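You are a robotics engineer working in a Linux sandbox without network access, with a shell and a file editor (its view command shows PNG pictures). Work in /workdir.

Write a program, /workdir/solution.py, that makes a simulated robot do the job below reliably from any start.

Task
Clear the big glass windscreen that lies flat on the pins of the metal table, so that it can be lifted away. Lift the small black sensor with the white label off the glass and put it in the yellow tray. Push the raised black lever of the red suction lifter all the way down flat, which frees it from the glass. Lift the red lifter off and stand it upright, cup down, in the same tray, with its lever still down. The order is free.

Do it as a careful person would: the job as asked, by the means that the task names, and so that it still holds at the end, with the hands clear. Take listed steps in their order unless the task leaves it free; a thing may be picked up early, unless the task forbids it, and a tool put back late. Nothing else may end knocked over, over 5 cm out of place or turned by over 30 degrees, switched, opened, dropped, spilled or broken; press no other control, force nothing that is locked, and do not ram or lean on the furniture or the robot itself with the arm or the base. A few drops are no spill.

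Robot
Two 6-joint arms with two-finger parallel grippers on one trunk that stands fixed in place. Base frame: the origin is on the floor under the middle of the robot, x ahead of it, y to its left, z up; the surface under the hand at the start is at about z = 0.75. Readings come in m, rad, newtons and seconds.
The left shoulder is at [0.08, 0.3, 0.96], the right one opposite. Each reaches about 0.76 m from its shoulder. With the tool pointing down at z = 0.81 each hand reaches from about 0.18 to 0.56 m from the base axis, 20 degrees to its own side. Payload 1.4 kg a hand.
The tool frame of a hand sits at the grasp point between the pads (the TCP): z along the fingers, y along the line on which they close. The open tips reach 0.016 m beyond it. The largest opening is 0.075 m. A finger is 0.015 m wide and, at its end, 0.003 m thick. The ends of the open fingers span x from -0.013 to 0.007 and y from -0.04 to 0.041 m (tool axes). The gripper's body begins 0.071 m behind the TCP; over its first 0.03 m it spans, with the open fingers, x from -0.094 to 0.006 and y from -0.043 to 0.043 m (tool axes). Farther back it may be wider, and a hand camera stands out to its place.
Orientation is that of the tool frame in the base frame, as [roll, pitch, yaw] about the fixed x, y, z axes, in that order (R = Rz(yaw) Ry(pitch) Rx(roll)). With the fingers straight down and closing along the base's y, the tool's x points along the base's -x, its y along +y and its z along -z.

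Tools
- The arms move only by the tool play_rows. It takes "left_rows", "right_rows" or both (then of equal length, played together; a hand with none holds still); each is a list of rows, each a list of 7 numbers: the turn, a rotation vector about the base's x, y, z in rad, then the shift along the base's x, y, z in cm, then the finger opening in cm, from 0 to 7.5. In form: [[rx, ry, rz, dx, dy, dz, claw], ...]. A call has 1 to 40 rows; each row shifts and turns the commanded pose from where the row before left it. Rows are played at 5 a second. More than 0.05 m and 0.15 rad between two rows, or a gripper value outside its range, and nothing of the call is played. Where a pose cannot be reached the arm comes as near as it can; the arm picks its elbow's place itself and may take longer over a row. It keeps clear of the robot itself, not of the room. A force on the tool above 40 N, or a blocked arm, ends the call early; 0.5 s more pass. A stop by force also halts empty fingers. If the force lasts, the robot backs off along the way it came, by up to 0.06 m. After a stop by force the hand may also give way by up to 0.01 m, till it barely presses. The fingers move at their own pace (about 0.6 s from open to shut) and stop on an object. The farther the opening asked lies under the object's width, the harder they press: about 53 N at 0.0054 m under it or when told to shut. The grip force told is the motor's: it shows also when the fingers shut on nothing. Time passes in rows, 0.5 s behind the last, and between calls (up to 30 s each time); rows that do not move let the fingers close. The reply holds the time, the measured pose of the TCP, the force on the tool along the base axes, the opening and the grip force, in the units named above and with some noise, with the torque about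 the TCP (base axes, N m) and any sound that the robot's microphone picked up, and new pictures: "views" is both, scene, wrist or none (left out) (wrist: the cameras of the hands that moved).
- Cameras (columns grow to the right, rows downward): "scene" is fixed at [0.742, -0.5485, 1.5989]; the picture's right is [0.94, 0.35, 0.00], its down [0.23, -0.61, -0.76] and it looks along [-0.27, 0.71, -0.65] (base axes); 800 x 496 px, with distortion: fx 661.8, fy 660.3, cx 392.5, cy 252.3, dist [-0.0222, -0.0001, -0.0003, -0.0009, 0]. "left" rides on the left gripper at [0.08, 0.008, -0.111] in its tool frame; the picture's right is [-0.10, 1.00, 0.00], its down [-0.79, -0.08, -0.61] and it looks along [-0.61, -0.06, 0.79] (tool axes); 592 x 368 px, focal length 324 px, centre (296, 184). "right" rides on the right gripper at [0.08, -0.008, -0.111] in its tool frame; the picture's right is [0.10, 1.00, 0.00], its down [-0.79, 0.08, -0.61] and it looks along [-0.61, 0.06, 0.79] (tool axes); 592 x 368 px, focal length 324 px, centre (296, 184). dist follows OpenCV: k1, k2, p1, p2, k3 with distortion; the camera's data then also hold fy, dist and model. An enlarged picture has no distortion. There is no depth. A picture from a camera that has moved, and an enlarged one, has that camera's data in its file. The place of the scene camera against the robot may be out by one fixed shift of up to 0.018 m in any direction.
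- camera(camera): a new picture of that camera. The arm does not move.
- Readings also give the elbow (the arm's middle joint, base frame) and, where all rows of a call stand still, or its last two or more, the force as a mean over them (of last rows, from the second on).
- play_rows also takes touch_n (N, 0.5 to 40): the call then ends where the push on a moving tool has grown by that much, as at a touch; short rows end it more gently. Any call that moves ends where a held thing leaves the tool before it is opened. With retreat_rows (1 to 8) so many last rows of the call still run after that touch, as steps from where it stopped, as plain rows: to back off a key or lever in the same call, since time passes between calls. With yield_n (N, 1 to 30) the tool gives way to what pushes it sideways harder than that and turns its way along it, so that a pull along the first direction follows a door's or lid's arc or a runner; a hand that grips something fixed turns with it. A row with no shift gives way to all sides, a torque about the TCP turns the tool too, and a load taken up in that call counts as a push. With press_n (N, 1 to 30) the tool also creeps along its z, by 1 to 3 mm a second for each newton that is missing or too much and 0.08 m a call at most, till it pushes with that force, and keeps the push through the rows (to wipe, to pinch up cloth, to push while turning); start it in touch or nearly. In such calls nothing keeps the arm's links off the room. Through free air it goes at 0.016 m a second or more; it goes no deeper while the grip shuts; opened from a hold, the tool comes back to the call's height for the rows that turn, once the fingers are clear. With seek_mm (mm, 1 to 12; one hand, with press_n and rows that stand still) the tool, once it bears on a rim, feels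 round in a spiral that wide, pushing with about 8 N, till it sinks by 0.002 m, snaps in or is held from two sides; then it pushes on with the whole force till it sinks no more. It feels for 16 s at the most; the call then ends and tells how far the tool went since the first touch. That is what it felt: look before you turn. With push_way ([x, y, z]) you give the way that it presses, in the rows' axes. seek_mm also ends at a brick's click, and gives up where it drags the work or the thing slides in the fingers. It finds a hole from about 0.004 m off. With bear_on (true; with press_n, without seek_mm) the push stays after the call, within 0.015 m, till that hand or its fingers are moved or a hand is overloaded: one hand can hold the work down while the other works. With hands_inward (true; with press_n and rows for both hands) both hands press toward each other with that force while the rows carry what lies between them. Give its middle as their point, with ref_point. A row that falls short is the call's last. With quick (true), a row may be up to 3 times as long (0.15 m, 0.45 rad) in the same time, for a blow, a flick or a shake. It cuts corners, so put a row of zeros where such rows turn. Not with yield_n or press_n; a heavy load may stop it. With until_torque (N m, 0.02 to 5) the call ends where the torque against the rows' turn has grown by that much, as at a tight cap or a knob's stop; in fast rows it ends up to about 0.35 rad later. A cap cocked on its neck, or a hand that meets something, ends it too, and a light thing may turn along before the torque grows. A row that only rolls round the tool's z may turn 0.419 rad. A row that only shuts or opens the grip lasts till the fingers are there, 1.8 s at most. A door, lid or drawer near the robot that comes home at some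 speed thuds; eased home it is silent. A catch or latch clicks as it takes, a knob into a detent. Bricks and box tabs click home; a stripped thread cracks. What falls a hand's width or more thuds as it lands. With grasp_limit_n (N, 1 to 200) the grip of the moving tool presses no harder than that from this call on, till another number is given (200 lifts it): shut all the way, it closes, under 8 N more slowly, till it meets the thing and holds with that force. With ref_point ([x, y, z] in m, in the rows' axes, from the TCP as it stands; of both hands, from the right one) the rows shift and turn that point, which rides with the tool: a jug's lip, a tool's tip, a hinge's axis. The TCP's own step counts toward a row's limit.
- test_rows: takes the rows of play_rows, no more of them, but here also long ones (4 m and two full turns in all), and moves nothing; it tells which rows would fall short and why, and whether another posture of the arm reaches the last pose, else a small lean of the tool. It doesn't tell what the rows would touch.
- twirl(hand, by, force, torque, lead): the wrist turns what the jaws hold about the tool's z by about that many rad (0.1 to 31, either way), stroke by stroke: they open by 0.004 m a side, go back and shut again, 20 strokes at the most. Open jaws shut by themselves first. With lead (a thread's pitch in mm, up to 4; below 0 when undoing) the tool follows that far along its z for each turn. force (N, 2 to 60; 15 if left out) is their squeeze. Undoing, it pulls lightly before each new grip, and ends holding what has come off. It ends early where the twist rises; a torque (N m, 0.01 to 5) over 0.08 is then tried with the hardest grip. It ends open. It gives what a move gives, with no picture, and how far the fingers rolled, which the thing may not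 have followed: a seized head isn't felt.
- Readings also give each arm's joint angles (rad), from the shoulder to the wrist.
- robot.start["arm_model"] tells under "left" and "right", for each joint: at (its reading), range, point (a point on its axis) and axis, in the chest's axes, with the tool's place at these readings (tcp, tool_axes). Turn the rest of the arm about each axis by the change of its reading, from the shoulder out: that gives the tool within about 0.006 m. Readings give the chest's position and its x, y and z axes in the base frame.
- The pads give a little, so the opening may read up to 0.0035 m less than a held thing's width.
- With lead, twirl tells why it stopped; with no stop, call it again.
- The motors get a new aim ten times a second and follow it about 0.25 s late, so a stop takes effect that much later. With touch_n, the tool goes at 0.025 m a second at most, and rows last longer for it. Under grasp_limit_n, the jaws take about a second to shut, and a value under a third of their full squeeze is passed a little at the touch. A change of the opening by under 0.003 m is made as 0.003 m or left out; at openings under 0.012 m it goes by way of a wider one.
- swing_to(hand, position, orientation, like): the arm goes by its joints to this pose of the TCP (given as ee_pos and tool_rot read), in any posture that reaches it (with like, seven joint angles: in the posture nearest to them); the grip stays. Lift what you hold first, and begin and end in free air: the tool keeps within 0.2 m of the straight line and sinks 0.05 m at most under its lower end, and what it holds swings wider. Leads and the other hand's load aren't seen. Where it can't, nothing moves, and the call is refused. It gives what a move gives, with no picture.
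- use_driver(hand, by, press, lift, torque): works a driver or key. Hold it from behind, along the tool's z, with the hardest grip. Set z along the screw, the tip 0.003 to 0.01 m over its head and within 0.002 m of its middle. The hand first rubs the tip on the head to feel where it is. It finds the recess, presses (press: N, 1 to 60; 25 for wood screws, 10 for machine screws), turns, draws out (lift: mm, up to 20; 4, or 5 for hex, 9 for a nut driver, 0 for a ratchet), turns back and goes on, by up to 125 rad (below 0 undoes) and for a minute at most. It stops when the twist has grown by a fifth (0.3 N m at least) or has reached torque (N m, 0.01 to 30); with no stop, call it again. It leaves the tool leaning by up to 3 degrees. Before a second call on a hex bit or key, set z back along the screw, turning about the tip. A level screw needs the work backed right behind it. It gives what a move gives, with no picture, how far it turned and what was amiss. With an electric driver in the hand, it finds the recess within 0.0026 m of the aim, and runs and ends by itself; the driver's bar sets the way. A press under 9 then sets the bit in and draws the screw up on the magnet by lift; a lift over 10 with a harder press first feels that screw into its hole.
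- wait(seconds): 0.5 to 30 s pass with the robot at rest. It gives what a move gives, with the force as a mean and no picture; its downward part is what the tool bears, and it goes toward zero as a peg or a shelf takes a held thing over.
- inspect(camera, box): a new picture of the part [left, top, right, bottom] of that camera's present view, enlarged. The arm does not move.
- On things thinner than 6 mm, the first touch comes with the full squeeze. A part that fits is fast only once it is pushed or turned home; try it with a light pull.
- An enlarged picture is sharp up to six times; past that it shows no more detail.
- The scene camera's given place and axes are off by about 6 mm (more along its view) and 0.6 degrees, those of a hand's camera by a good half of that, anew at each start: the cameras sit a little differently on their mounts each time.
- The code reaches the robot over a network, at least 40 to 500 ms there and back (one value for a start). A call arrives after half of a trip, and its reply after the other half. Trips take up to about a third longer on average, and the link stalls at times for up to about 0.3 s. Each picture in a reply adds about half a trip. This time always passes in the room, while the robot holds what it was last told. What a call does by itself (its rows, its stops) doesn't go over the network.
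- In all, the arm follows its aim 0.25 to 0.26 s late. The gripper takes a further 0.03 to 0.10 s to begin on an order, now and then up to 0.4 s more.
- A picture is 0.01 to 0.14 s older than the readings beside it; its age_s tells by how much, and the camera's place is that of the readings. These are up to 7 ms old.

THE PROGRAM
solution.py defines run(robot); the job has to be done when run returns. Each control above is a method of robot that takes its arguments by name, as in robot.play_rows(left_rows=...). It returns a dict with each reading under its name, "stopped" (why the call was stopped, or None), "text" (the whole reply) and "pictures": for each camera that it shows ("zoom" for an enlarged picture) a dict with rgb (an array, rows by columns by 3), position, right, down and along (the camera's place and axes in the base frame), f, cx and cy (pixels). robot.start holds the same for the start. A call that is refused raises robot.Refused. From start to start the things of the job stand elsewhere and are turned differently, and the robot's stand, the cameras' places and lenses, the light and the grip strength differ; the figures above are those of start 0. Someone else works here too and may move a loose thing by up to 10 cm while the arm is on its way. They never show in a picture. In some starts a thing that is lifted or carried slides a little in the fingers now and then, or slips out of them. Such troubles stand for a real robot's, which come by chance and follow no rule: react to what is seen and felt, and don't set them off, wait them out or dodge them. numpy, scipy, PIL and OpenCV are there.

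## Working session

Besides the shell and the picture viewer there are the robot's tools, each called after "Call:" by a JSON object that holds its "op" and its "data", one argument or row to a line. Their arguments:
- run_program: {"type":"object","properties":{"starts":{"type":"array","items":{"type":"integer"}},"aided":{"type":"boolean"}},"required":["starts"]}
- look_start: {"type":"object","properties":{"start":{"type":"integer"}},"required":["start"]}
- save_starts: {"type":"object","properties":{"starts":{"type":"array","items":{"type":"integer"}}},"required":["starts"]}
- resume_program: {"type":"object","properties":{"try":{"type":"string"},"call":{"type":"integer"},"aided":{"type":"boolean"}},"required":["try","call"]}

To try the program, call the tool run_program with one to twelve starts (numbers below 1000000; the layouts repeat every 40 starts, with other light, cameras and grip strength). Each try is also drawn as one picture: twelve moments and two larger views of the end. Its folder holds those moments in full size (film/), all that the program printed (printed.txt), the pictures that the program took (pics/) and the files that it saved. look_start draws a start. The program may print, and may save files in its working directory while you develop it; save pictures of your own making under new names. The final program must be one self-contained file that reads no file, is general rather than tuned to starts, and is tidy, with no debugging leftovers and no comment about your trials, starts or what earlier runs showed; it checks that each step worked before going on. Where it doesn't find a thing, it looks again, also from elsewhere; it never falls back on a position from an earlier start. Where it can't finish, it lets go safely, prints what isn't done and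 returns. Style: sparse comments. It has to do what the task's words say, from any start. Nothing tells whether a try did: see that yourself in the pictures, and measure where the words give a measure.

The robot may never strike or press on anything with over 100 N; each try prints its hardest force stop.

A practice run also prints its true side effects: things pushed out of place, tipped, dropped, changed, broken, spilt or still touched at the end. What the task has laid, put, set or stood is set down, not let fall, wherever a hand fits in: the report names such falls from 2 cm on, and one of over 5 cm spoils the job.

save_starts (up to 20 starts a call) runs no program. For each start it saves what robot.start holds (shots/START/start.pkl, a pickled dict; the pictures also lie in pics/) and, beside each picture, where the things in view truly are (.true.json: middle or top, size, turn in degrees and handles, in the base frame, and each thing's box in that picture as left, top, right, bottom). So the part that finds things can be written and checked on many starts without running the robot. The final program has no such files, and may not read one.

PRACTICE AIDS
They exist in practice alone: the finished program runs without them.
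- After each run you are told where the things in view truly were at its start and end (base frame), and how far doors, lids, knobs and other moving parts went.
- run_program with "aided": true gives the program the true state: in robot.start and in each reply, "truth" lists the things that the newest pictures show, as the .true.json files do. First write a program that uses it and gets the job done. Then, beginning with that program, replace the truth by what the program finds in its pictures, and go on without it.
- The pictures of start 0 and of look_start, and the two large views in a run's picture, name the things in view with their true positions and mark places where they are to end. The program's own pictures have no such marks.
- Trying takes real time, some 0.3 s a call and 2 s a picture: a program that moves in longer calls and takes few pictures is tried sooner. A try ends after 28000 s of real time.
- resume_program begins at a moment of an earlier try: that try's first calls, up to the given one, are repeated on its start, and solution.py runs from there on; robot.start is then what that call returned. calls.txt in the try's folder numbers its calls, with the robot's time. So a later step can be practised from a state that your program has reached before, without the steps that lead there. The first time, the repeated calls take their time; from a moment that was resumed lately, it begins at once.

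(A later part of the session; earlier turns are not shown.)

```bash
cd /workdir && cat dev/src/6_plans.py dev/src/4_room.py
```

```text
# ---------------------------------------------------------------- plans

TIP, PINCH, BAR_GRIP = np.array([-0.002, 0, 0.015]), np.array([-0.002, 0, 0.009]), np.array([-0.003, 0, -0.002])
BAR_CLAW, LIFTER_WEIGHT, LEVER_PRESS = 0.048, 3.0, 0.056
LEVER_ARC = np.array([52, 42, 30, 15, 0]) * DEG
CUP_CORNERS = np.transpose(grid((-0.026, 0.026), (-0.006, 0.006)))
CARGO = dict(sensor=SENSOR_SPHERES, lifter=LIFTER_SPHERES)

Plan = namedtuple('Plan', 'cost arm stages hold claw', defaults=[np.inf, None, None, None, None])


def cheapest(plans):
    return min(plans, key=lambda plan: plan.cost, default=Plan())


def strain(value, least, ample):
    """0 for an ample value, 1 for the least that will do, prohibitive below that."""
    return np.where(value < least, np.inf, (np.maximum(ample - value, 0) / (ample - least)) ** 2)


def bearing(origin, target):
    way = position(target) - position(origin)
    return np.arctan2(way[..., Y], way[..., X])


def sensor_reach(azimuth):
    """From the sensor's middle to its edge."""
    return 1 / np.maximum(np.abs(np.cos(azimuth)) / SENSOR_HALF[X], np.abs(np.sin(azimuth)) / SENSOR_HALF[Y])


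def tipped(hold, half, angle):
    """Tips a thing over its far bottom edge, so that the hand that holds it leans less."""
    away = turn(Z, heading(hold @ turn(Y, -np.pi / 2)))
    return away @ shift(x=half) @ turn(Y, angle) @ shift(x=-half) @ inverse(away)


class Planner:
    """Finds tool poses and ways that are in reach and clear. A hold is the tool's pose in a thing's frame."""

    def __init__(self, belief, arms):
        self.belief, self.arms = belief, arms
        self.lever = LEVER_RAISED
        self.random = np.random.default_rng(0)

    def obstacles(self, ignore=()):
        belief, ignore = self.belief, [*ignore, *(arm.held for arm in self.arms)]
        if 'station' not in belief.anchor:
            return [block(np.eye(4), (0.2, 2), (-2, 2), (0, 1.0))]
        blocks = fixture_blocks(belief.station())
        for name, shape in dict(tray=tray_blocks, sensor=sensor_blocks, lifter=lifter_blocks).items():
            if name in belief.anchor and name not in ignore:
                blocks += shape(belief.pose(name))
        if 'lifter' not in ignore and 'lever' not in ignore:
            blocks += lever_blocks(belief.pose('lifter'), self.lever)
        return blocks

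    def clearance(self, arm, q, claw, cargo=None, ignore=(), working=False):
        """The arm's least gap. At work, the fingertips and the cargo (name, hold) may come closer than the rest."""
        frames = self.belief.frames(arm.side, q, arm.load)
        spheres = hand_spheres(claw, self.belief.camera(arm.side))
        ends, body = (spheres_at(frames[-1], spheres[near]) for near in (spheres[:, Z] > -0.025, spheres[:, Z] <= -0.025))
        if cargo:
            ends = np.concatenate([ends, spheres_at(raised(frames[-1], 0.007 * working) @ inverse(cargo[1]),
                                                    CARGO[cargo[0]])], -2)
        links = np.concatenate([spheres_at(frames[k], spheres) for k, spheres in LINK_SPHERES.items()], -2)
        room = self.obstacles([*ignore, cargo and cargo[0]])
        other = next(arm_blocks(forward(idle.base, PARKED[idle.side])) for idle in self.arms if idle is not arm)
        robot = other + trunk_blocks() + [post(arm.base, 0, 0, 0.055, (-0.12, 0.05))]
        return np.min([gap(room + robot, ends) * (3 if working else 1), gap(room + robot, body), gap(room + other, links)], 0)

    def choose(self, arm, stages, cost, claw, elbow=0.3, **options):
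        """The cheapest of the candidates, and its number; stages[k][i] is the k-th tool pose of candidate i."""
        stages, usable = np.array(stages), np.flatnonzero(np.isfinite(cost))
        q = arm.solve(stages[:, usable])
        cost = cost[usable] + strain(slack(q).min(0), 0.03, 0.25) + strain(q[..., 2].min(0), elbow, elbow + 0.5)
        order, best, number = np.argsort(cost), Plan(), None
        for first in range(0, min(len(order), 1200), 40):
            batch = order[first:first + 40]
            if cost[batch[0]] >= best.cost:
                break
            gaps = self.clearance(arm, q[:, batch], claw, working=True, **options).min(0)
            total = cost[batch] + strain(gaps, 0.008, 0.025)
            if total.min() < best.cost:
                number = usable[batch[total.argmin()]]
                best = Plan(total.min(), arm, stages[:, number], claw=claw)
        return best, number

    # ------------------------------------------------------------ ways and views

    def upright(self, arm, q):
        if arm.held != 'lifter':
            return np.full(q.shape[:-1], True)
        return tilt(arm.tool(q) @ inverse(arm.hold)) < 28 * DEG

    def route(self, arm, goal, margin):
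        """Joint angles that lead to the goal: the shortest clear chain through random raised poses."""
        ends, n = np.array([arm.goal, goal]), 150
        end_gaps = self.clearance(arm, ends, *arm.state())

        def clear(q):
            away = np.linalg.norm(position(arm.tool(q))[:, None] - position(arm.tool(ends)), axis=-1)
            needed = np.minimum(margin, (end_gaps - 0.003 + 0.2 * away).min(1))
            return (self.clearance(arm, q, *arm.state()) > needed) & self.upright(arm, q)

        T = arm.tool(ends[0] + np.clip(self.random.uniform(-0.5, 1.5, (n, 1)), 0, 1) * (ends[1] - ends[0]))
        inward = (position(arm.base) - position(T)) * [1, 1, 0] * self.random.uniform(0, 0.6, (n, 1))
        offset = (inward + self.random.uniform([-0.07, -0.07, 0], [0.07, 0.07, 0.4], (n, 3))) * self.random.random((n, 1))
        vias = arm.solve(shift(*offset.T) @ T)
        vias = np.clip(vias[vias[:, 2] > 0], JOINT_LOW + 0.05, JOINT_HIGH - 0.05)
        nodes = np.vstack([ends, vias[clear(vias)]])
        crowding = 0.05 + 4 * np.maximum(0, margin + 0.03 - self.clearance(arm, nodes, *arm.state()))
        lengths = np.linalg.norm((nodes[:, None] - nodes) * [0.5, 0.5, 0.3, 0.2, 0.2, 0.1], axis=-1) + crowding + crowding[:, None]
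        checked = set()
        for _ in range(400):
            onward, chain = dijkstra(lengths, indices=1, return_predecessors=True)[1], [0]
            while onward[chain[-1]] >= 0:
                chain.append(onward[chain[-1]])
            if chain[-1] != 1:
                break
            legs = {(i, j): np.linspace(nodes[i], nodes[j], 3 + int(np.abs(nodes[i] - nodes[j]).sum() / 0.08))
                    for i, j in zip(chain, chain[1:])}
            blocked = [leg for leg in legs if leg not in checked and not clear(legs[leg]).all()]
            checked.update(legs)
            if not blocked:
                return np.vstack(list(legs.values()))
            for i, j in blocked:
                lengths[i, j] = lengths[j, i] = np.inf
        raise Setback(f'the {arm.side} arm finds no clear way')

    def showing(self, arm, q, marks):
        """The share of the marks that the hand's camera shows, clear of the picture's rim, the fingers and the cargo."""
        free = cv2.distanceTransform(np.pad(arm.unhidden()[1:-1, 1:-1], 1).astype(np.uint8), cv2.DIST_L2, 3)
        return arm.lens.sample(np.minimum(free / 20, 1), apply(inverse(arm.tool(q) @ self.belief.camera(arm.side)), marks)).mean(1)

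    def viewpoint(self, arm, marks, name, near, margin, tried=()):
        """Joint angles, not far from `near`, at which the hand's camera has a close and steep view of the marks."""
        spread = np.array([0.3, 0.45, 0.55, 0.7, 0.5, 0.9])
        q = near + self.random.normal(size=(20000, 6)) * spread * self.random.uniform(0.3, 1.5, (20000, 1))
        q = q[(slack(q) > 0.08) & (q[:, 2] > (0.6 if arm.held else 0.4))]
        q = q[self.upright(arm, q)]
        eyes = position(arm.tool(q) @ self.belief.camera(arm.side))
        distance = np.linalg.norm(eyes - marks.mean(0), axis=1)
        cost = (3 * strain(self.showing(arm, q, marks), 0.3, 1) + strain((eyes[:, Z] - marks[:, Z].mean()) / distance, 0.35, 0.8)
                + 4 * distance + 0.2 * np.linalg.norm((q - near) / spread, axis=1))
        for eye in tried:
            cost += 2 * (np.linalg.norm(eyes - eye, axis=1) < 0.08)
        best = np.argsort(cost)[:600]
        openings = [arm.state()] if arm.held else [(0, None), (OPEN, None)]
        best = best[np.min([self.clearance(arm, q[best], *state) for state in openings], 0) > margin][:60]
        rays = marks + np.linspace(0.05, 0.95, 40)[:, None, None, None] * (eyes[best, None] - marks)
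        hidden = (distances(self.obstacles([name]), rays) < 0.004).any(0).mean(1)
        cost = cost[best] + 4 * hidden
        if not np.isfinite(cost).any():
            raise Setback(f'the {arm.side} arm finds no view of the {name}')
        return q[best[cost.argmin()]]

    # ------------------------------------------------------------ the sensor

    def sensor_grasp(self, arm, S):
        """Stages: before the sensor, round it, lifted."""
        face, skew, lean, inset = grid(np.arange(4), np.array([-20, -13, -6, 0, 6, 13, 20]) * DEG,
                                       np.arange(0, 71, 5) * DEG, (0, 0.005, 0.01))
        length, width = SENSOR_HALF[face % 2], SENSOR_HALF[1 - face % 2]
        facing = turn(Z, face * np.pi / 2)
        hold = placed(pointing(0, lean), np.c_[-inset, 0 * lean, 0.0105 + 0.004 * np.sin(lean)], PINCH)
        G = S @ facing @ turn(Z, skew) @ hold
        cost = (strain(length - inset - width * np.tan(np.abs(skew)), 0.007, 0.023) + strain(-np.abs(skew), -25 * DEG, 0)
                + 2 * strain(-lean, -72 * DEG, -30 * DEG))
        plan, i = self.choose(arm, [raised(G, 0.03) @ shift(z=-0.02), G, raised(G, 0.04)], cost, OPEN)
        return plan if i is None else plan._replace(hold=facing[i] @ hold[i])

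    def sensor_drag(self, arm, S):
        """Draws the sensor into reach with a finger on its top, hooked over the far edge if the arm gets that far.
        Stages: over it, on it, half way, there."""
        belief, station, homeward = self.belief, self.belief.station(), bearing(S, arm.base)
        way, length = grid(homeward + np.array([-30, -15, 0, 15, 30]) * DEG, (0.04, 0.07, 0.1, 0.13, 0.16))
        paths = position(S) + np.linspace(0, 1, 8)[:, None, None] * (length * [np.cos(way), np.sin(way), 0 * way]).T
        free = apply(inverse(station), paths[-1])[:, X] > GLASS_EDGE + 0.045
        if belief.support('lifter') == 'glass':
            free &= np.linalg.norm((paths - position(belief.pose('lifter')))[-4:, :, :2], axis=-1).min(0) > 0.115
        ends = [belief.resting(SENSOR, 'glass', x, y, heading(S)) for x, y, _ in paths[-1, free]]
        later = np.array([self.sensor_grasp(arm, E).cost for E in ends]) + 3 * length[free] + np.abs(way[free] - homeward)
        lean, roll, swerve, out = self.random.uniform([45 * DEG, 55 * DEG, -25 * DEG, -0.016],
                                                      [76 * DEG, 100 * DEG, 25 * DEG, 0.048], (12000, 4)).T
        roll[::2] *= -1
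        azimuth = homeward + np.pi + swerve
        over = out - sensor_reach(azimuth - heading(S))
        touch = np.c_[out * np.cos(azimuth), out * np.sin(azimuth), 0.002 - np.maximum(over, 0) * np.tan(80 * DEG - lean)]
        cost = (strain(-over, -0.014, -0.012) + 1.5 * (over < 0.008) + strain(out, -0.018, 0.01)
                + strain(-lean, -80 * DEG, -50 * DEG))
        plans = []
        for k in np.argsort(later)[:4]:
            stages = [placed(pointing(azimuth, np.minimum(lean, most), roll), position(P @ shift(z=SENSOR_HEIGHT)) + touch, TIP)
                      for P, most in zip(line(S, ends[k], 3), np.array([76, 68, 62]) * DEG)]
            plans.append(self.choose(arm, [raised(stages[0], 0.025), *stages], cost + later[k], 0, ignore=['sensor'])[0])
        return cheapest(plans)

    def sensor_spots(self, arm, hold, cup_costs):
        """Stages: over the tray, set down in a corner, drawn back. Leaves room for the cup at one of CUP_CORNERS."""
        tray = self.belief.pose('tray') @ shift(z=TRAY_FLOOR)
        gaps = (0.006, 0.01, 0.015, 0.022, 0.035)
        sx, sy, gx, gy, quarter, askew, tip = grid((-1, 1), (-1, 1), gaps[:4], gaps, np.arange(4) * np.pi / 2,
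                                                   np.array([-25, -12, 0, 12, 25]) * DEG, np.array([0, 12, 22, 32]) * DEG)
        turned = turn(Z, quarter + askew)
        reach = TRAY_HALF - TRAY_WALL - np.abs(turned[:, :2, :2]) @ SENSOR_HALF
        S = shift(sx * (reach[:, X] - gx), sy * (reach[:, Y] - gy)) @ turned
        cups = CUP_CORNERS if self.belief.support('lifter') != 'tray' else position(inverse(tray) @ self.belief.pose('lifter'))[None, :2]
        room = distances(sensor_blocks(np.eye(4)), apply(inverse(S), np.c_[cups, np.zeros(len(cups))])) - CUP_RADIUS
        cost = ((cup_costs + 2 * strain(room, 0.003, 0.018)).min(1) + strain(np.minimum(gx, gy), 0.004, 0.012)
                + strain(-tip, -35 * DEG, 0))
        return self.setting(arm, 'sensor', hold, tray @ S, tip, cost)

    def tray_middle(self, arm):
        yaw, tip = grid(np.arange(0, 360, 10) * DEG, np.array([0, 12, 22, 32]) * DEG)
        S = self.belief.pose('tray') @ shift(z=TRAY_FLOOR) @ turn(Z, yaw)
        return self.setting(arm, 'sensor', arm.hold, S, tip, strain(-tip, -35 * DEG, 0))

    def table_spots(self, arm):
        """Sets the cargo down on the free table, if possible where the other arm reaches it too."""
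        other = next(idle for idle in self.arms if idle is not arm)
        most, room = (30 * DEG, 0.06) if arm.held == 'sensor' else (16 * DEG, 0.09)
        x, y, yaw, tip = grid(np.arange(0.23, 0.55, 0.03), np.arange(-0.32, 0.33, 0.04), np.arange(0, 360, 20) * DEG, (0, most / 2, most))
        S = shift(x, y, TABLE_TOP) @ turn(Z, yaw)
        on_table = np.isfinite(self.belief.ground('table', x - room, y) + self.belief.ground('table', x, y))
        cost = (np.where(on_table, 0, np.inf) + strain(-tip, -1.2 * most, 0)
                + 5 * np.maximum(0, np.linalg.norm(position(S) - position(other.base), axis=1) - 0.4))
        if 'tray' in self.belief.anchor:
            tray = block(self.belief.pose('tray'), (-TRAY_HALF[X], TRAY_HALF[X]), (-TRAY_HALF[Y], TRAY_HALF[Y]), (-1, 1))
            cost += strain(distances([tray], position(S)), room, room + 0.04)
        return self.setting(arm, arm.held, arm.hold, S, tip, cost)

    def setting(self, arm, name, hold, rests, tip, cost):
        if name == 'sensor':
            across = np.abs(hold[:2, Y])
            half, claw, elbow = SENSOR_HALF @ across[::-1], 2 * SENSOR_HALF @ across + 0.011, 0.3
        else:
            half, claw, elbow = CUP_RADIUS, BAR_CLAW, 0.55
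        T = rests @ tipped(hold, half, tip) @ hold
        clear = raised(T, 0.05) if name == 'sensor' else T @ shift(z=-0.045)
        return self.choose(arm, [raised(T, 0.055), T, clear], cost, claw, elbow, cargo=(name, hold))[0]

    # ------------------------------------------------------------ the lifter

    def lever_push(self, arm):
        """Stages: over the lever, along its arc, drawn back."""
        swerve, lean, roll = grid(np.arange(-64, 65, 8) * DEG, np.arange(41, 70, 4) * DEG, np.array([-90, -70, 70, 90]) * DEG)
        arc = position(shift(z=PIVOT_HEIGHT) @ turn(Y, LEVER_ARC) @ shift(-LEVER_PRESS, 0, 0.003))
        points = [(-0.032, 0, 0.108), *arc, (-0.08, 0, 0.09)]
        stages = [self.belief.pose('lifter') @ placed(pointing(swerve, lean, roll), point, TIP) for point in points]
        cost = strain(-np.abs(swerve), -65 * DEG, -10 * DEG) + strain(-np.abs(lean - 53 * DEG), -20 * DEG, 0)
        return self.choose(arm, stages, cost, 0, ignore=['lever'])[0]

    def bar_grasps(self, arm, ignore=()):
        """One for each lean and roll. Stages: before the bar, round it, lifted."""
        (skew, along), plans = grid(np.arange(-54, 55, 6) * DEG, (-0.016, -0.008, 0, 0.008, 0.016)), []
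        for lean, roll in zip(*grid(np.array([0, 15, 30, 40, 48, 55, 62, 70]) * DEG, (-np.pi / 2, np.pi / 2))):
            hold = placed(pointing(0, lean, roll) @ turn(Y, skew), position(shift(0, along, BAR_HEIGHT)), BAR_GRIP)
            G = self.belief.pose('lifter') @ hold
            cost = 2 * strain(-np.abs(skew), -55 * DEG, 0) + strain(-np.abs(along), -0.02, 0)
            plan, i = self.choose(arm, [G @ shift(z=-0.05), G, raised(G, 0.045)], cost, BAR_CLAW, 0.5, ignore=ignore)
            plans += [] if i is None else [plan._replace(hold=hold[i])]
        return plans

    def cup_places(self):
        """Places in the tray, and the room that the cup has round it there."""
        belief = self.belief
        places = np.transpose(grid(np.arange(-11, 12) * 0.003, np.arange(-4, 5) * 0.003))
        room = (TRAY_HALF - TRAY_WALL - np.abs(places)).min(1)
        middles = apply(belief.pose('tray'), np.c_[places, 0 * room + TRAY_FLOOR])
        return places, np.minimum(room, distances(sensor_blocks(belief.pose('sensor')), middles)) - CUP_RADIUS

    def lifter_spots(self, arm, hold, places=CUP_CORNERS):
        """Stages: over the tray, stood in it, drawn back."""
        room = (TRAY_HALF - TRAY_WALL - np.abs(places)).min(1) - CUP_RADIUS
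        if self.belief.support('sensor') == 'tray' and places is CUP_CORNERS:
            places, room = self.cup_places()
        k, yaw, tip = grid(np.argsort(-room)[:24], np.arange(0, 360, 8) * DEG, np.array([0, 8, 16]) * DEG)
        cost = 4 * strain(room[k], 0.003, 0.017) + 1.5 * strain(-tip, -18 * DEG, 0)
        rests = self.belief.pose('tray') @ shift(*places[k].T, TRAY_FLOOR) @ turn(Z, yaw)
        return self.setting(arm, 'lifter', hold, rests, tip, cost)


# ---------------------------------------------------------------- clearance

def strand(points, radius, spacing=0.012):
    """Spheres (x, y, z, radius) along a polyline."""
    points = np.array(points, float)
    runs = [np.linspace(a, b, 2 + int(np.linalg.norm(b - a) / spacing))[1:] for a, b in zip(points, points[1:])]
    points = np.vstack([points[:1]] + runs)
    return np.c_[points, np.full(len(points), radius)]


def finger(sign, opening):
    y = opening / 2
    edges = [[(0.0055, y, 0.0155), (0.0055, y, -0.071)],
             [(0.0055, y + 0.003, 0.0155), (0.0055, y + 0.009, -0.02), (0.0055, y + 0.021, -0.06)],
             [(-0.004, y + 0.002, 0.0155), (-0.014, y + 0.005, 0), (-0.04, y + 0.013, -0.03), (-0.09, y + 0.02, -0.06)]]
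    return np.vstack([strand(edge, 0, 0.016) for edge in edges]) * [1, sign, 1, 1]


def hand_spheres(opening, camera):
    housing = position(camera @ shift(z=-0.013))
    palm = [(0, -0.036, -0.08), (0, 0.036, -0.08), (-0.088, 0.036, -0.08), (-0.088, -0.036, -0.08), (0, -0.036, -0.08)]
    return np.vstack([finger(-1, opening), finger(1, opening), strand(palm, 0.008, 0.025),
                      strand([(-0.044, 0, -0.115), (-0.044, 0, -0.165)], 0.032, 0.03),
                      strand([(-0.02, 0, -0.125), housing], 0.006, 0.02), [[*housing, 0.016]]])


LINK_SPHERES = {1: strand([(0, 0, 0), (0, 0, UPPER_ARM)], 0.045, 0.06),
                2: strand([(-0.03, 0, 0), (-0.05, 0, 0.06), (0, 0, FOREARM)], 0.04, 0.05),
                3: np.array([[-0.03, 0, 0.04, 0.04]]),
                4: np.array([[-0.05, 0, 0, 0.04]])}
LIFTER_SPHERES = np.c_[np.vstack([ring(CUP_RADIUS, 0, 28), ring(0.03, 0, 6),
                                  [(-LEVER_LENGTH, y, PIVOT_HEIGHT - 0.003) for y in (-0.013, 0.013)]]), np.zeros(36)]
SENSOR_SPHERES = np.vstack([strand([(x * SENSOR_HALF[0], y * SENSOR_HALF[1], z)
                                    for x, y in ((-1, -1), (1, -1), (1, 1), (-1, 1), (-1, -1))], 0, 0.015)
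                            for z in (0, SENSOR_HEIGHT)])


def spheres_at(T, spheres):
    points = apply(T, spheres[:, :3])
    return np.concatenate([points, np.broadcast_to(spheres[:, 3:], points.shape[:-1] + (1,))], -1)


def block(frame, x, y, z, rounding=0.0):
    """An upright block between the given bounds in a frame."""
    bounds = np.array([x, y, z], float)
    return inverse(frame @ shift(*bounds.mean(1))), (bounds[:, 1] - bounds[:, 0]) / 2, rounding


def post(frame, x, y, radius, z):
    return block(frame, (x - radius, x + radius), (y - radius, y + radius), z, radius)


def distances(blocks, points):
    """From each point to the nearest block; negative inside."""
    nearest = np.full(points.shape[:-1], np.inf)
    for T, half, rounding in blocks:
        x, y, z = np.moveaxis(np.abs(points @ T[:3, :3].T + T[:3, 3]) - half + [rounding, rounding, 0], -1, 0)
        flat = np.hypot(np.maximum(x, 0), np.maximum(y, 0)) + np.minimum(np.maximum(x, y), 0) - rounding
        nearest = np.minimum(nearest, np.hypot(np.maximum(flat, 0), np.maximum(z, 0)) + np.minimum(np.maximum(flat, z), 0))
    return nearest


def gap(blocks, spheres):
    return (distances(blocks, spheres[..., :3]) - spheres[..., 3]).min(-1)


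def fixture_blocks(station):
    blocks = [block(station, (-0.435, 1), (-1.5, 0.6), (0.6, TABLE_TOP)),
              block(station, (-0.04, 1), (-1.5, 0.3), (TABLE_TOP, 0.92)),
              block(station, (-0.149, -0.103), (-0.75, -0.215), (TABLE_TOP, 0.808)),
              block(station, (-0.16, -0.09), (0.16, 0.21), (TABLE_TOP, 1.005)),
              *(post(station, -0.126, y, 0.031, (0.8, 1.0)) for y in (-0.291, -0.661))]
    bounds = (0.32, 0.08, -0.1, -0.24, -0.4, -1.2)
    for high, low in zip(bounds, bounds[1:]):
        rise = glass_height(high) - glass_height(low)
        pane = station @ shift(0, low, glass_height(low) + 0.0005) @ turn(X, rise / (high - low))
        blocks.append(block(pane, (GLASS_EDGE, 1), (0, high - low), (-0.015, 0)))
    return blocks


def trunk_blocks():
    return [block(np.eye(4), (-0.1, 0.17), (-0.43, 0.43), (0.79, 0.85)), post(np.eye(4), -0.03, 0, 0.04, (0.85, 2))]


def arm_blocks(frames):
    return [post(frames[1], 0, 0, 0.05, (-0.12, UPPER_ARM + 0.04)), post(frames[2], -0.02, 0, 0.07, (0, FOREARM + 0.06)),
            block(frames[-1], (-0.13, 0.1), (-0.06, 0.06), (-0.25, 0.016))]


def tray_blocks(T):
    (x, y), z = TRAY_HALF, (-0.02, TRAY_HEIGHT)
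    return [block(T @ turn(Z, a), *sides, z) for a in (0, np.pi)
            for sides in (((x - TRAY_WALL, x), (-y, y)), ((-x, x), (y - TRAY_WALL, y)))]


def sensor_blocks(T):
    return [block(T, SENSOR_HALF[0] * np.array([-1, 1]), SENSOR_HALF[1] * np.array([-1, 1]), (-0.02, SENSOR_HEIGHT), 0.004)]


def lifter_blocks(T):
    return [post(T, 0, 0, CUP_RADIUS, (-0.02, 0.016)), post(T, 0, 0, 0.035, (0, 0.024)),
            post(T @ shift(z=BAR_HEIGHT) @ turn(X, np.pi / 2), 0, 0, BAR_RADIUS, (-BAR_HALF, BAR_HALF)),
            *(post(T, 0, y, 0.009, (0, BAR_HEIGHT)) for y in (-0.0488, 0.0488))]


def lever_blocks(T, angle):
    return [block(T @ shift(z=PIVOT_HEIGHT) @ turn(Y, angle), (-LEVER_LENGTH, 0), (-0.013, 0.013), (-0.003, 0.003))]
```

```bash
cd /workdir && cat dev/src/7_job.py
```

```text
# ---------------------------------------------------------------- the job

DRAG_PRESS = 3.5
THINGS = dict(lifter=LIFTER, tray=TRAY, sensor=SENSOR)
REGIONS = dict(glass=[(0.68, 0.1), (0.68, -0.14), (0.52, -0.4), (0.4, -0.58)],
               table=[(0.38, 0.05), (0.36, -0.15), (0.36, 0.26), (0.22, -0.3)])


class Job:
    def __init__(self, robot):
        self.robot, self.belief = robot, Belief(robot.start)
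        self.arms = [Arm(robot, side, self.belief) for side in SIDES]
        self.planner = Planner(self.belief, self.arms)
        self.seen = {side: set() for side in SIDES}
        self.setbacks, self.lost, self.slip, self.fumbled = Counter(), set(), 1.0, False

    # ------------------------------------------------------------ moving

    def margin(self, arm):
        return 0.06 if not self.seen[arm.side] else 0.035 if arm.load else 0.025

    def park(self, arm):
        if np.abs(arm.goal - PARKED[arm.side]).max() > 0.05:
            arm.trim *= 0
            arm.follow(self.planner.route(arm, PARKED[arm.side], self.margin(arm)))

    def travel(self, arm, q):
        self.park(next(idle for idle in self.arms if idle is not arm))
        if not arm.held:
            arm.trim *= 0
        arm.follow(self.planner.route(arm, q, self.margin(arm)), pace=0.025 if arm.held else 0.035, rest=2)

    def approach(self, plan, thing):
        """Goes to the plan's first stage, has a last look, and returns the stages fitted to what it shows."""
        arm, stages = plan.arm, plan.stages
        relative = inverse(self.belief.pose(thing.name)) @ stages @ inverse(arm.hold)
        if not arm.held and arm.claw != plan.claw:
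            arm.grip(plan.claw)
        self.travel(arm, arm.solve(stages[0]))
        confirmed = self.glance(arm, thing) or self.survey(thing)
        if not confirmed:
            self.look(arm, thing, arm.goal)
        stages = self.belief.pose(thing.name) @ relative @ arm.hold
        if np.abs(untwist(inverse(stages[1]) @ plan.stages[1]) / ([7 * DEG] * 3 + [0.015] * 3)).max() > 1:
            raise Setback(f'the {thing.name} has moved, or what the hand holds')
        if not confirmed:
            self.travel(arm, arm.solve(stages[0]))
        arm.slide(stages[0])
        arm.settle()
        return stages

    # ------------------------------------------------------------ looking

    def survey(self, *things):
        view = self.belief.scene_view(self.robot.camera(camera='scene')['pictures']['scene'])
        held = [arm.held for arm in self.arms]
        seen = {thing.name for thing in things if thing.name not in held and self.belief.sight(thing, view)}
        self.lost -= seen
        return len(seen) == len(things)

    def glance(self, arm, thing):
        """Sights the thing with the hand's camera, and whatever else is in plain view."""
        belief, picture = self.belief, self.robot.camera(camera=arm.side)['pictures'][arm.side]
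        if arm.held == 'lifter':
            arm.hold = belief.hold(picture, arm.side, arm.hold)
        view = belief.hand_view(arm.side, picture, arm.q, arm.load, arm.unhidden())
        seen = {thing.name} if belief.sight(thing, view) else set()
        for other in THINGS.values():
            if other is not thing and other.name in belief.anchor and other.name != arm.held:
                plain = self.planner.showing(arm, arm.q[None], apply(belief.pose(other.name), other.marks))[0] > 0.7
                if plain and belief.sight(other, view, roam=False):
                    seen.add(other.name)
        self.seen[arm.side] |= seen
        self.lost -= seen
        if thing is LIFTER and 'lifter' in seen:
            self.planner.lever = lever_angle(view, inverse(view.pose(belief.x)) @ belief.pose('lifter'))
        return thing.name in seen

    def look(self, arm, thing, near):
        """Takes the hand's camera to a good view of the thing, near the joint angles of the work."""
        tried = []
        for _ in range(3):
            marks = apply(self.belief.pose(thing.name), thing.marks)
            self.travel(arm, self.planner.viewpoint(arm, marks, thing.name, near, self.margin(arm), tried))
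            if self.glance(arm, thing):
                return
            tried.append(position(arm.tool() @ self.belief.camera(arm.side)))
            if self.survey(thing) and arm.held:
                return
        self.find(thing)
        raise Setback(f'the {thing.name} was not where it was expected')

    def find(self, thing):
        """Searches the glass and the table, first with the fixed camera and then with the hands' cameras."""
        busy = [arm for arm in self.arms if arm.held]
        if not busy:
            for arm in self.arms:
                self.park(arm)
        if self.survey(thing):
            return
        for support in ('table',) if thing is TRAY else ('glass', 'table') if thing.name in self.belief.anchor else ('glass',):
            for x, y in REGIONS[support]:
                marks = ring(0.12, LIFTER_SEAT if support == 'glass' else TABLE_TOP, 10) + [x, y, 0]
                arm = busy[0] if busy else self.nearest(shift(x, y))
                try:
                    self.travel(arm, self.planner.viewpoint(arm, marks, thing.name, self.facing(arm, shift(x, y)), 0.06))
                except Setback:
                    continue
                if self.glance(arm, thing):
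                    return
        self.setbacks[thing.name] += 3
        raise Setback(f'the {thing.name} is nowhere to be seen')

    def nearest(self, T):
        return min(self.arms, key=lambda arm: np.linalg.norm(position(T) - position(arm.base)))

    def facing(self, arm, T):
        return np.array([bearing(arm.base, T), 0.3, 1.3, 0.9, 0, 0])

    def acquaint(self, arm):
        """Views of the large things tell how the arm truly stands."""
        for thing in (LIFTER, TRAY):
            if thing.name not in self.seen[arm.side]:
                self.look(arm, thing, self.facing(arm, self.belief.pose(thing.name)))

    def prepare(self, make_plan, thing):
        """Plans, looks at the thing closely with the chosen arm, and plans again."""
        plan = make_plan(self.arms)
        arm = plan.arm or self.nearest(self.belief.pose(thing.name))
        self.acquaint(arm)
        self.look(arm, thing, arm.solve(plan.stages[0]) if plan.arm and slack(arm.solve(plan.stages[0])) > 0
                  else self.facing(arm, self.belief.pose(thing.name)))
        plan = make_plan([arm])
        if not plan.arm:
            raise Setback(f'the {arm.side} arm cannot get at the {thing.name}')
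        return plan

    # ------------------------------------------------------------ the sensor

    def cup_costs(self):
        if self.belief.support('lifter') == 'tray':
            return np.zeros(1)
        grasps = [grasp for arm in self.arms for grasp in self.planner.bar_grasps(arm, ignore=['lever', 'sensor'])]
        costs = np.array([min((grasp.cost + self.planner.lifter_spots(grasp.arm, grasp.hold, corner[None]).cost
                               for grasp in grasps), default=np.inf) for corner in CUP_CORNERS])
        return np.minimum(costs, 20) - min(costs.min(), 20)

    def sensor_plan(self, arms):
        """A grasp if there is a fair one, else a drag that leads to one."""
        S, plans = self.belief.pose('sensor'), []
        for arm in arms:
            plan = self.planner.sensor_grasp(arm, S)
            if plan.cost > 3 and self.belief.support('sensor') == 'glass':
                drag = self.planner.sensor_drag(arm, S)
                plan = cheapest([plan, drag._replace(cost=drag.cost + 1)])
            if plan.arm:
                hold = placed(pointing(0, 45 * DEG), (0, 0, 0.013), PINCH) if plan.hold is None else plan.hold
                plans.append(plan._replace(cost=plan.cost + min(3.5, self.planner.sensor_spots(arm, hold, 0).cost)))
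        return cheapest(plans)

    def fetch_sensor(self):
        plan = self.prepare(self.sensor_plan, SENSOR)
        arm = plan.arm
        stages = self.approach(plan, SENSOR)
        if plan.hold is None:
            self.drag_sensor(arm, stages[1:])
            return
        arm.slide(stages[1], pace=0.008)
        if arm.miss()[Z] > 0.012:
            arm.slide(stages[0])
            raise Setback('a finger met something on its way round the sensor')
        arm.settle()
        arm.grip(0)
        if abs(arm.width - 2 * SENSOR_HALF @ np.abs(plan.hold[:2, Y])) > 0.005:
            arm.grip(OPEN)
            arm.slide(stages[0])
            raise Setback('the grasp missed the sensor')
        arm.held, arm.hold = 'sensor', plan.hold
        arm.slide(stages[2])

    def drag_sensor(self, arm, stages):
        """Goes only so far that the finger, slipping as it did last time, stays on the sensor's top."""
        S, path = self.belief.pose('sensor'), np.vstack([line(*stages[:2]), line(*stages[1:])[1:]])
        tips = position(path @ shift(*TIP))
        way = (tips[-1] - tips[0]) * [1, 1, 0] / np.linalg.norm((tips[-1] - tips[0])[:2])
        room = (position(S) - tips[0]) @ way + SENSOR_HALF[X] - 0.004
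        last = max(2, np.flatnonzero((tips - tips[0]) @ way * self.slip < room)[-1])
        stroke = (tips[last] - tips[0]) @ way
        arm.slide(path[0], pace=0.005)
        arm.slide(path[0], force=(0, 0, -DRAG_PRESS))
        arm.slide(*path[1:last + 1], pace=0.006, force=DRAG_PRESS * (0.7 * way - [0, 0, 1]))
        arm.slide(path[last])
        arm.slide(raised(path[last], 0.03))
        self.belief.put('sensor', self.belief.resting(SENSOR, 'glass', *(position(S) + stroke * way)[:2], heading(S)))
        self.look(arm, SENSOR, arm.goal)
        self.slip = np.clip(1.2 - (position(self.belief.pose('sensor')) - position(S)) @ way / stroke, 0.2, 1)

    def place_sensor(self, arm):
        """After a fumble the hold is in doubt: the sensor goes down where there is room, to be taken anew."""
        if self.fumbled:
            plan = cheapest([self.planner.tray_middle(arm), self.planner.table_spots(arm)])
        else:
            plan = self.planner.sensor_spots(arm, arm.hold, self.cup_costs())
        self.set_down(plan if plan.cost < 7 else self.fallback(arm, plan))

    def fallback(self, arm, plan):
        table = self.planner.table_spots(arm)
        return cheapest([plan, table._replace(cost=table.cost + 5)])

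    def sensor_in_way(self):
        """Whether the sensor lies so that the lifter can't be stood beside it."""
        return not self.belief.stowed('lifter') and self.planner.cup_places()[1].max() < 0.006

    # ------------------------------------------------------------ the lifter

    def push_lever(self):
        plan = self.prepare(lambda arms: cheapest(map(self.planner.lever_push, arms)), LIFTER)
        if self.planner.lever < LEVER_RAISED / 4:
            return
        arm = plan.arm
        stages = self.approach(plan, LIFTER)
        for stage, angle in zip(stages[1:], LEVER_ARC):
            arm.slide(stage, pace=0.005, force=(self.belief.pose('lifter') @ turn(Y, angle))[:3, Z] * -3)
        arm.slide(stages[-1])
        self.planner.lever = 0

    def lifter_plan(self, arms):
        grasps = [grasp for arm in arms for grasp in self.planner.bar_grasps(arm)]
        return cheapest(grasp._replace(cost=grasp.cost + self.planner.lifter_spots(grasp.arm, grasp.hold).cost) for grasp in grasps)

    def fetch_lifter(self):
        plan = self.prepare(self.lifter_plan, LIFTER)
        if self.planner.lever > LEVER_RAISED / 4:
            raise Setback('the lever is not down')
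        arm = plan.arm
        before, around, lifted = self.approach(plan, LIFTER)
        arm.slide(around, pace=0.008)
        arm.settle()
        arm.grip(0)
        if abs(arm.width - 2 * BAR_RADIUS) > 0.004:
            arm.grip(plan.claw)
            arm.slide(before)
            raise Setback("the grasp missed the lifter's bar")
        arm.held, arm.hold = 'lifter', inverse(self.belief.pose('lifter')) @ arm.tool()
        for share, T in zip((0.5, 1, 1), line(around, lifted, 4)[1:]):
            arm.load = share * LIFTER_WEIGHT
            arm.slide(T, pace=0.006)
        arm.settle(0.005, 2)

    def place_lifter(self, arm):
        plan = self.planner.lifter_spots(arm, arm.hold)
        self.set_down(plan if plan.arm else self.planner.table_spots(arm))

    def set_down(self, plan):
        if not plan.arm:
            raise Setback('there is no way to set it down')
        arm, thing = plan.arm, THINGS[plan.arm.held]
        over, down, back = self.approach(plan, TRAY)
        arm.slide(raised(down, 0.012), pace=0.008)
        if arm.miss()[Z] < 0.012:
            arm.settle()
            arm.slide(raised(down, -0.003), pace=0.005)
        if position(arm.tool())[Z] - position(down)[Z] > (0.02 if thing is SENSOR else 0.014):
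            self.fumbled = True
            arm.slide(over)
            raise Setback(f'the {thing.name} met something on its way down')
        self.release(arm, plan.claw)
        arm.slide(back, pace=0.008)
        self.look(arm, thing, arm.goal)

    def release(self, arm, claw):
        thing = THINGS[arm.held]
        for share in (0.5, 0) if arm.load else ():
            arm.load, arm.trim = share * arm.load, share * arm.trim
            arm.follow([arm.goal])
        T = arm.tool() @ inverse(arm.hold)
        arm.grip(claw)
        arm.forget_cargo()
        self.fumbled = False
        self.belief.put(thing.name, self.belief.resting(thing, 'table', *position(T)[:2], heading(T)))

    # ------------------------------------------------------------ the whole

    def begin(self):
        view = self.belief.scene_view(self.robot.start['pictures']['scene'])
        if self.belief.sight(LIFTER, view):
            self.belief.sight(TRAY, view)
            self.belief.sight(SENSOR, view)
        for arm in self.arms:
            arm.follow([arm.solve(raised(arm.tool(), 0.06)), arm.goal - [0, 0.55, 0, 0, 0, 0], PARKED[arm.side]])
            arm.anchor()

    def undone(self):
        """What is left to do, by the thing that it concerns."""
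        chores, held = {}, [arm.held for arm in self.arms]
        for name in ('sensor', 'lifter'):
            if name in held or name in self.lost or not self.belief.stowed(name):
                chores[name] = f'the {name} does not stand in the tray'
        if 'sensor' not in chores and self.sensor_in_way():
            chores['sensor'] = 'the sensor leaves no room for the lifter'
        if self.planner.lever > LEVER_RAISED / 4:
            chores['lifter'] = chores.get('lifter', 'the lifter is in the tray') + ' and its lever is not down'
        return chores

    def step(self, name):
        for thing in (LIFTER, TRAY, THINGS[name]):
            if thing.name not in self.belief.anchor or thing.name in self.lost:
                self.find(thing)
        arm = next((arm for arm in self.arms if arm.held), None)
        if arm:
            (self.place_sensor if arm.held == 'sensor' else self.place_lifter)(arm)
        elif name == 'sensor' and (self.belief.stowed('lifter') or self.sensor_plan(self.arms).cost < 12):
            self.fetch_sensor()
        elif self.planner.lever > LEVER_RAISED / 4:
            self.push_lever()
        else:
            self.fetch_lifter()

    def check_cargo(self):
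        for arm in self.arms:
            if arm.held and arm.width < 0.012:
                print(f'The {arm.held} slipped out of the fingers.')
                T = arm.tool() @ inverse(arm.hold)
                support = 'glass' if np.isfinite(self.belief.ground('glass', *position(T)[:2])) else 'table'
                self.belief.put(arm.held, self.belief.resting(THINGS[arm.held], support, *position(T)[:2], heading(T)))
                self.lost.add(arm.held)
                arm.forget_cargo()

    def finish(self):
        """Sets down what is still held and takes the hands away."""
        for arm in self.arms:
            with suppress(Setback):
                if arm.held:
                    self.set_down(self.planner.table_spots(arm))
            with suppress(Setback):
                self.park(arm)

    def run(self):
        with suppress(Setback):
            self.begin()
        for _ in range(40):
            chores = [name for name in self.undone() if self.setbacks[name] + self.setbacks['tray'] < 10]
            if not chores:
                self.finish()
                self.survey(TRAY, SENSOR, LIFTER)
                chores = [name for name in self.undone() if self.setbacks[name] + self.setbacks['tray'] < 10]
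            if not chores:
                break
            name = next((arm.held for arm in self.arms if arm.held), min(chores, key=lambda name: self.setbacks[name] // 5))
            try:
                self.step(name)
            except (Setback, self.robot.Refused) as setback:
                print(f'Setback: {setback}.')
                self.setbacks[name] += 1
                self.check_cargo()
        self.finish()
        print('Not done: ' + '; '.join(self.undone().values()) if self.undone() else 'Done.')


def run(robot):
    Job(robot).run()
```

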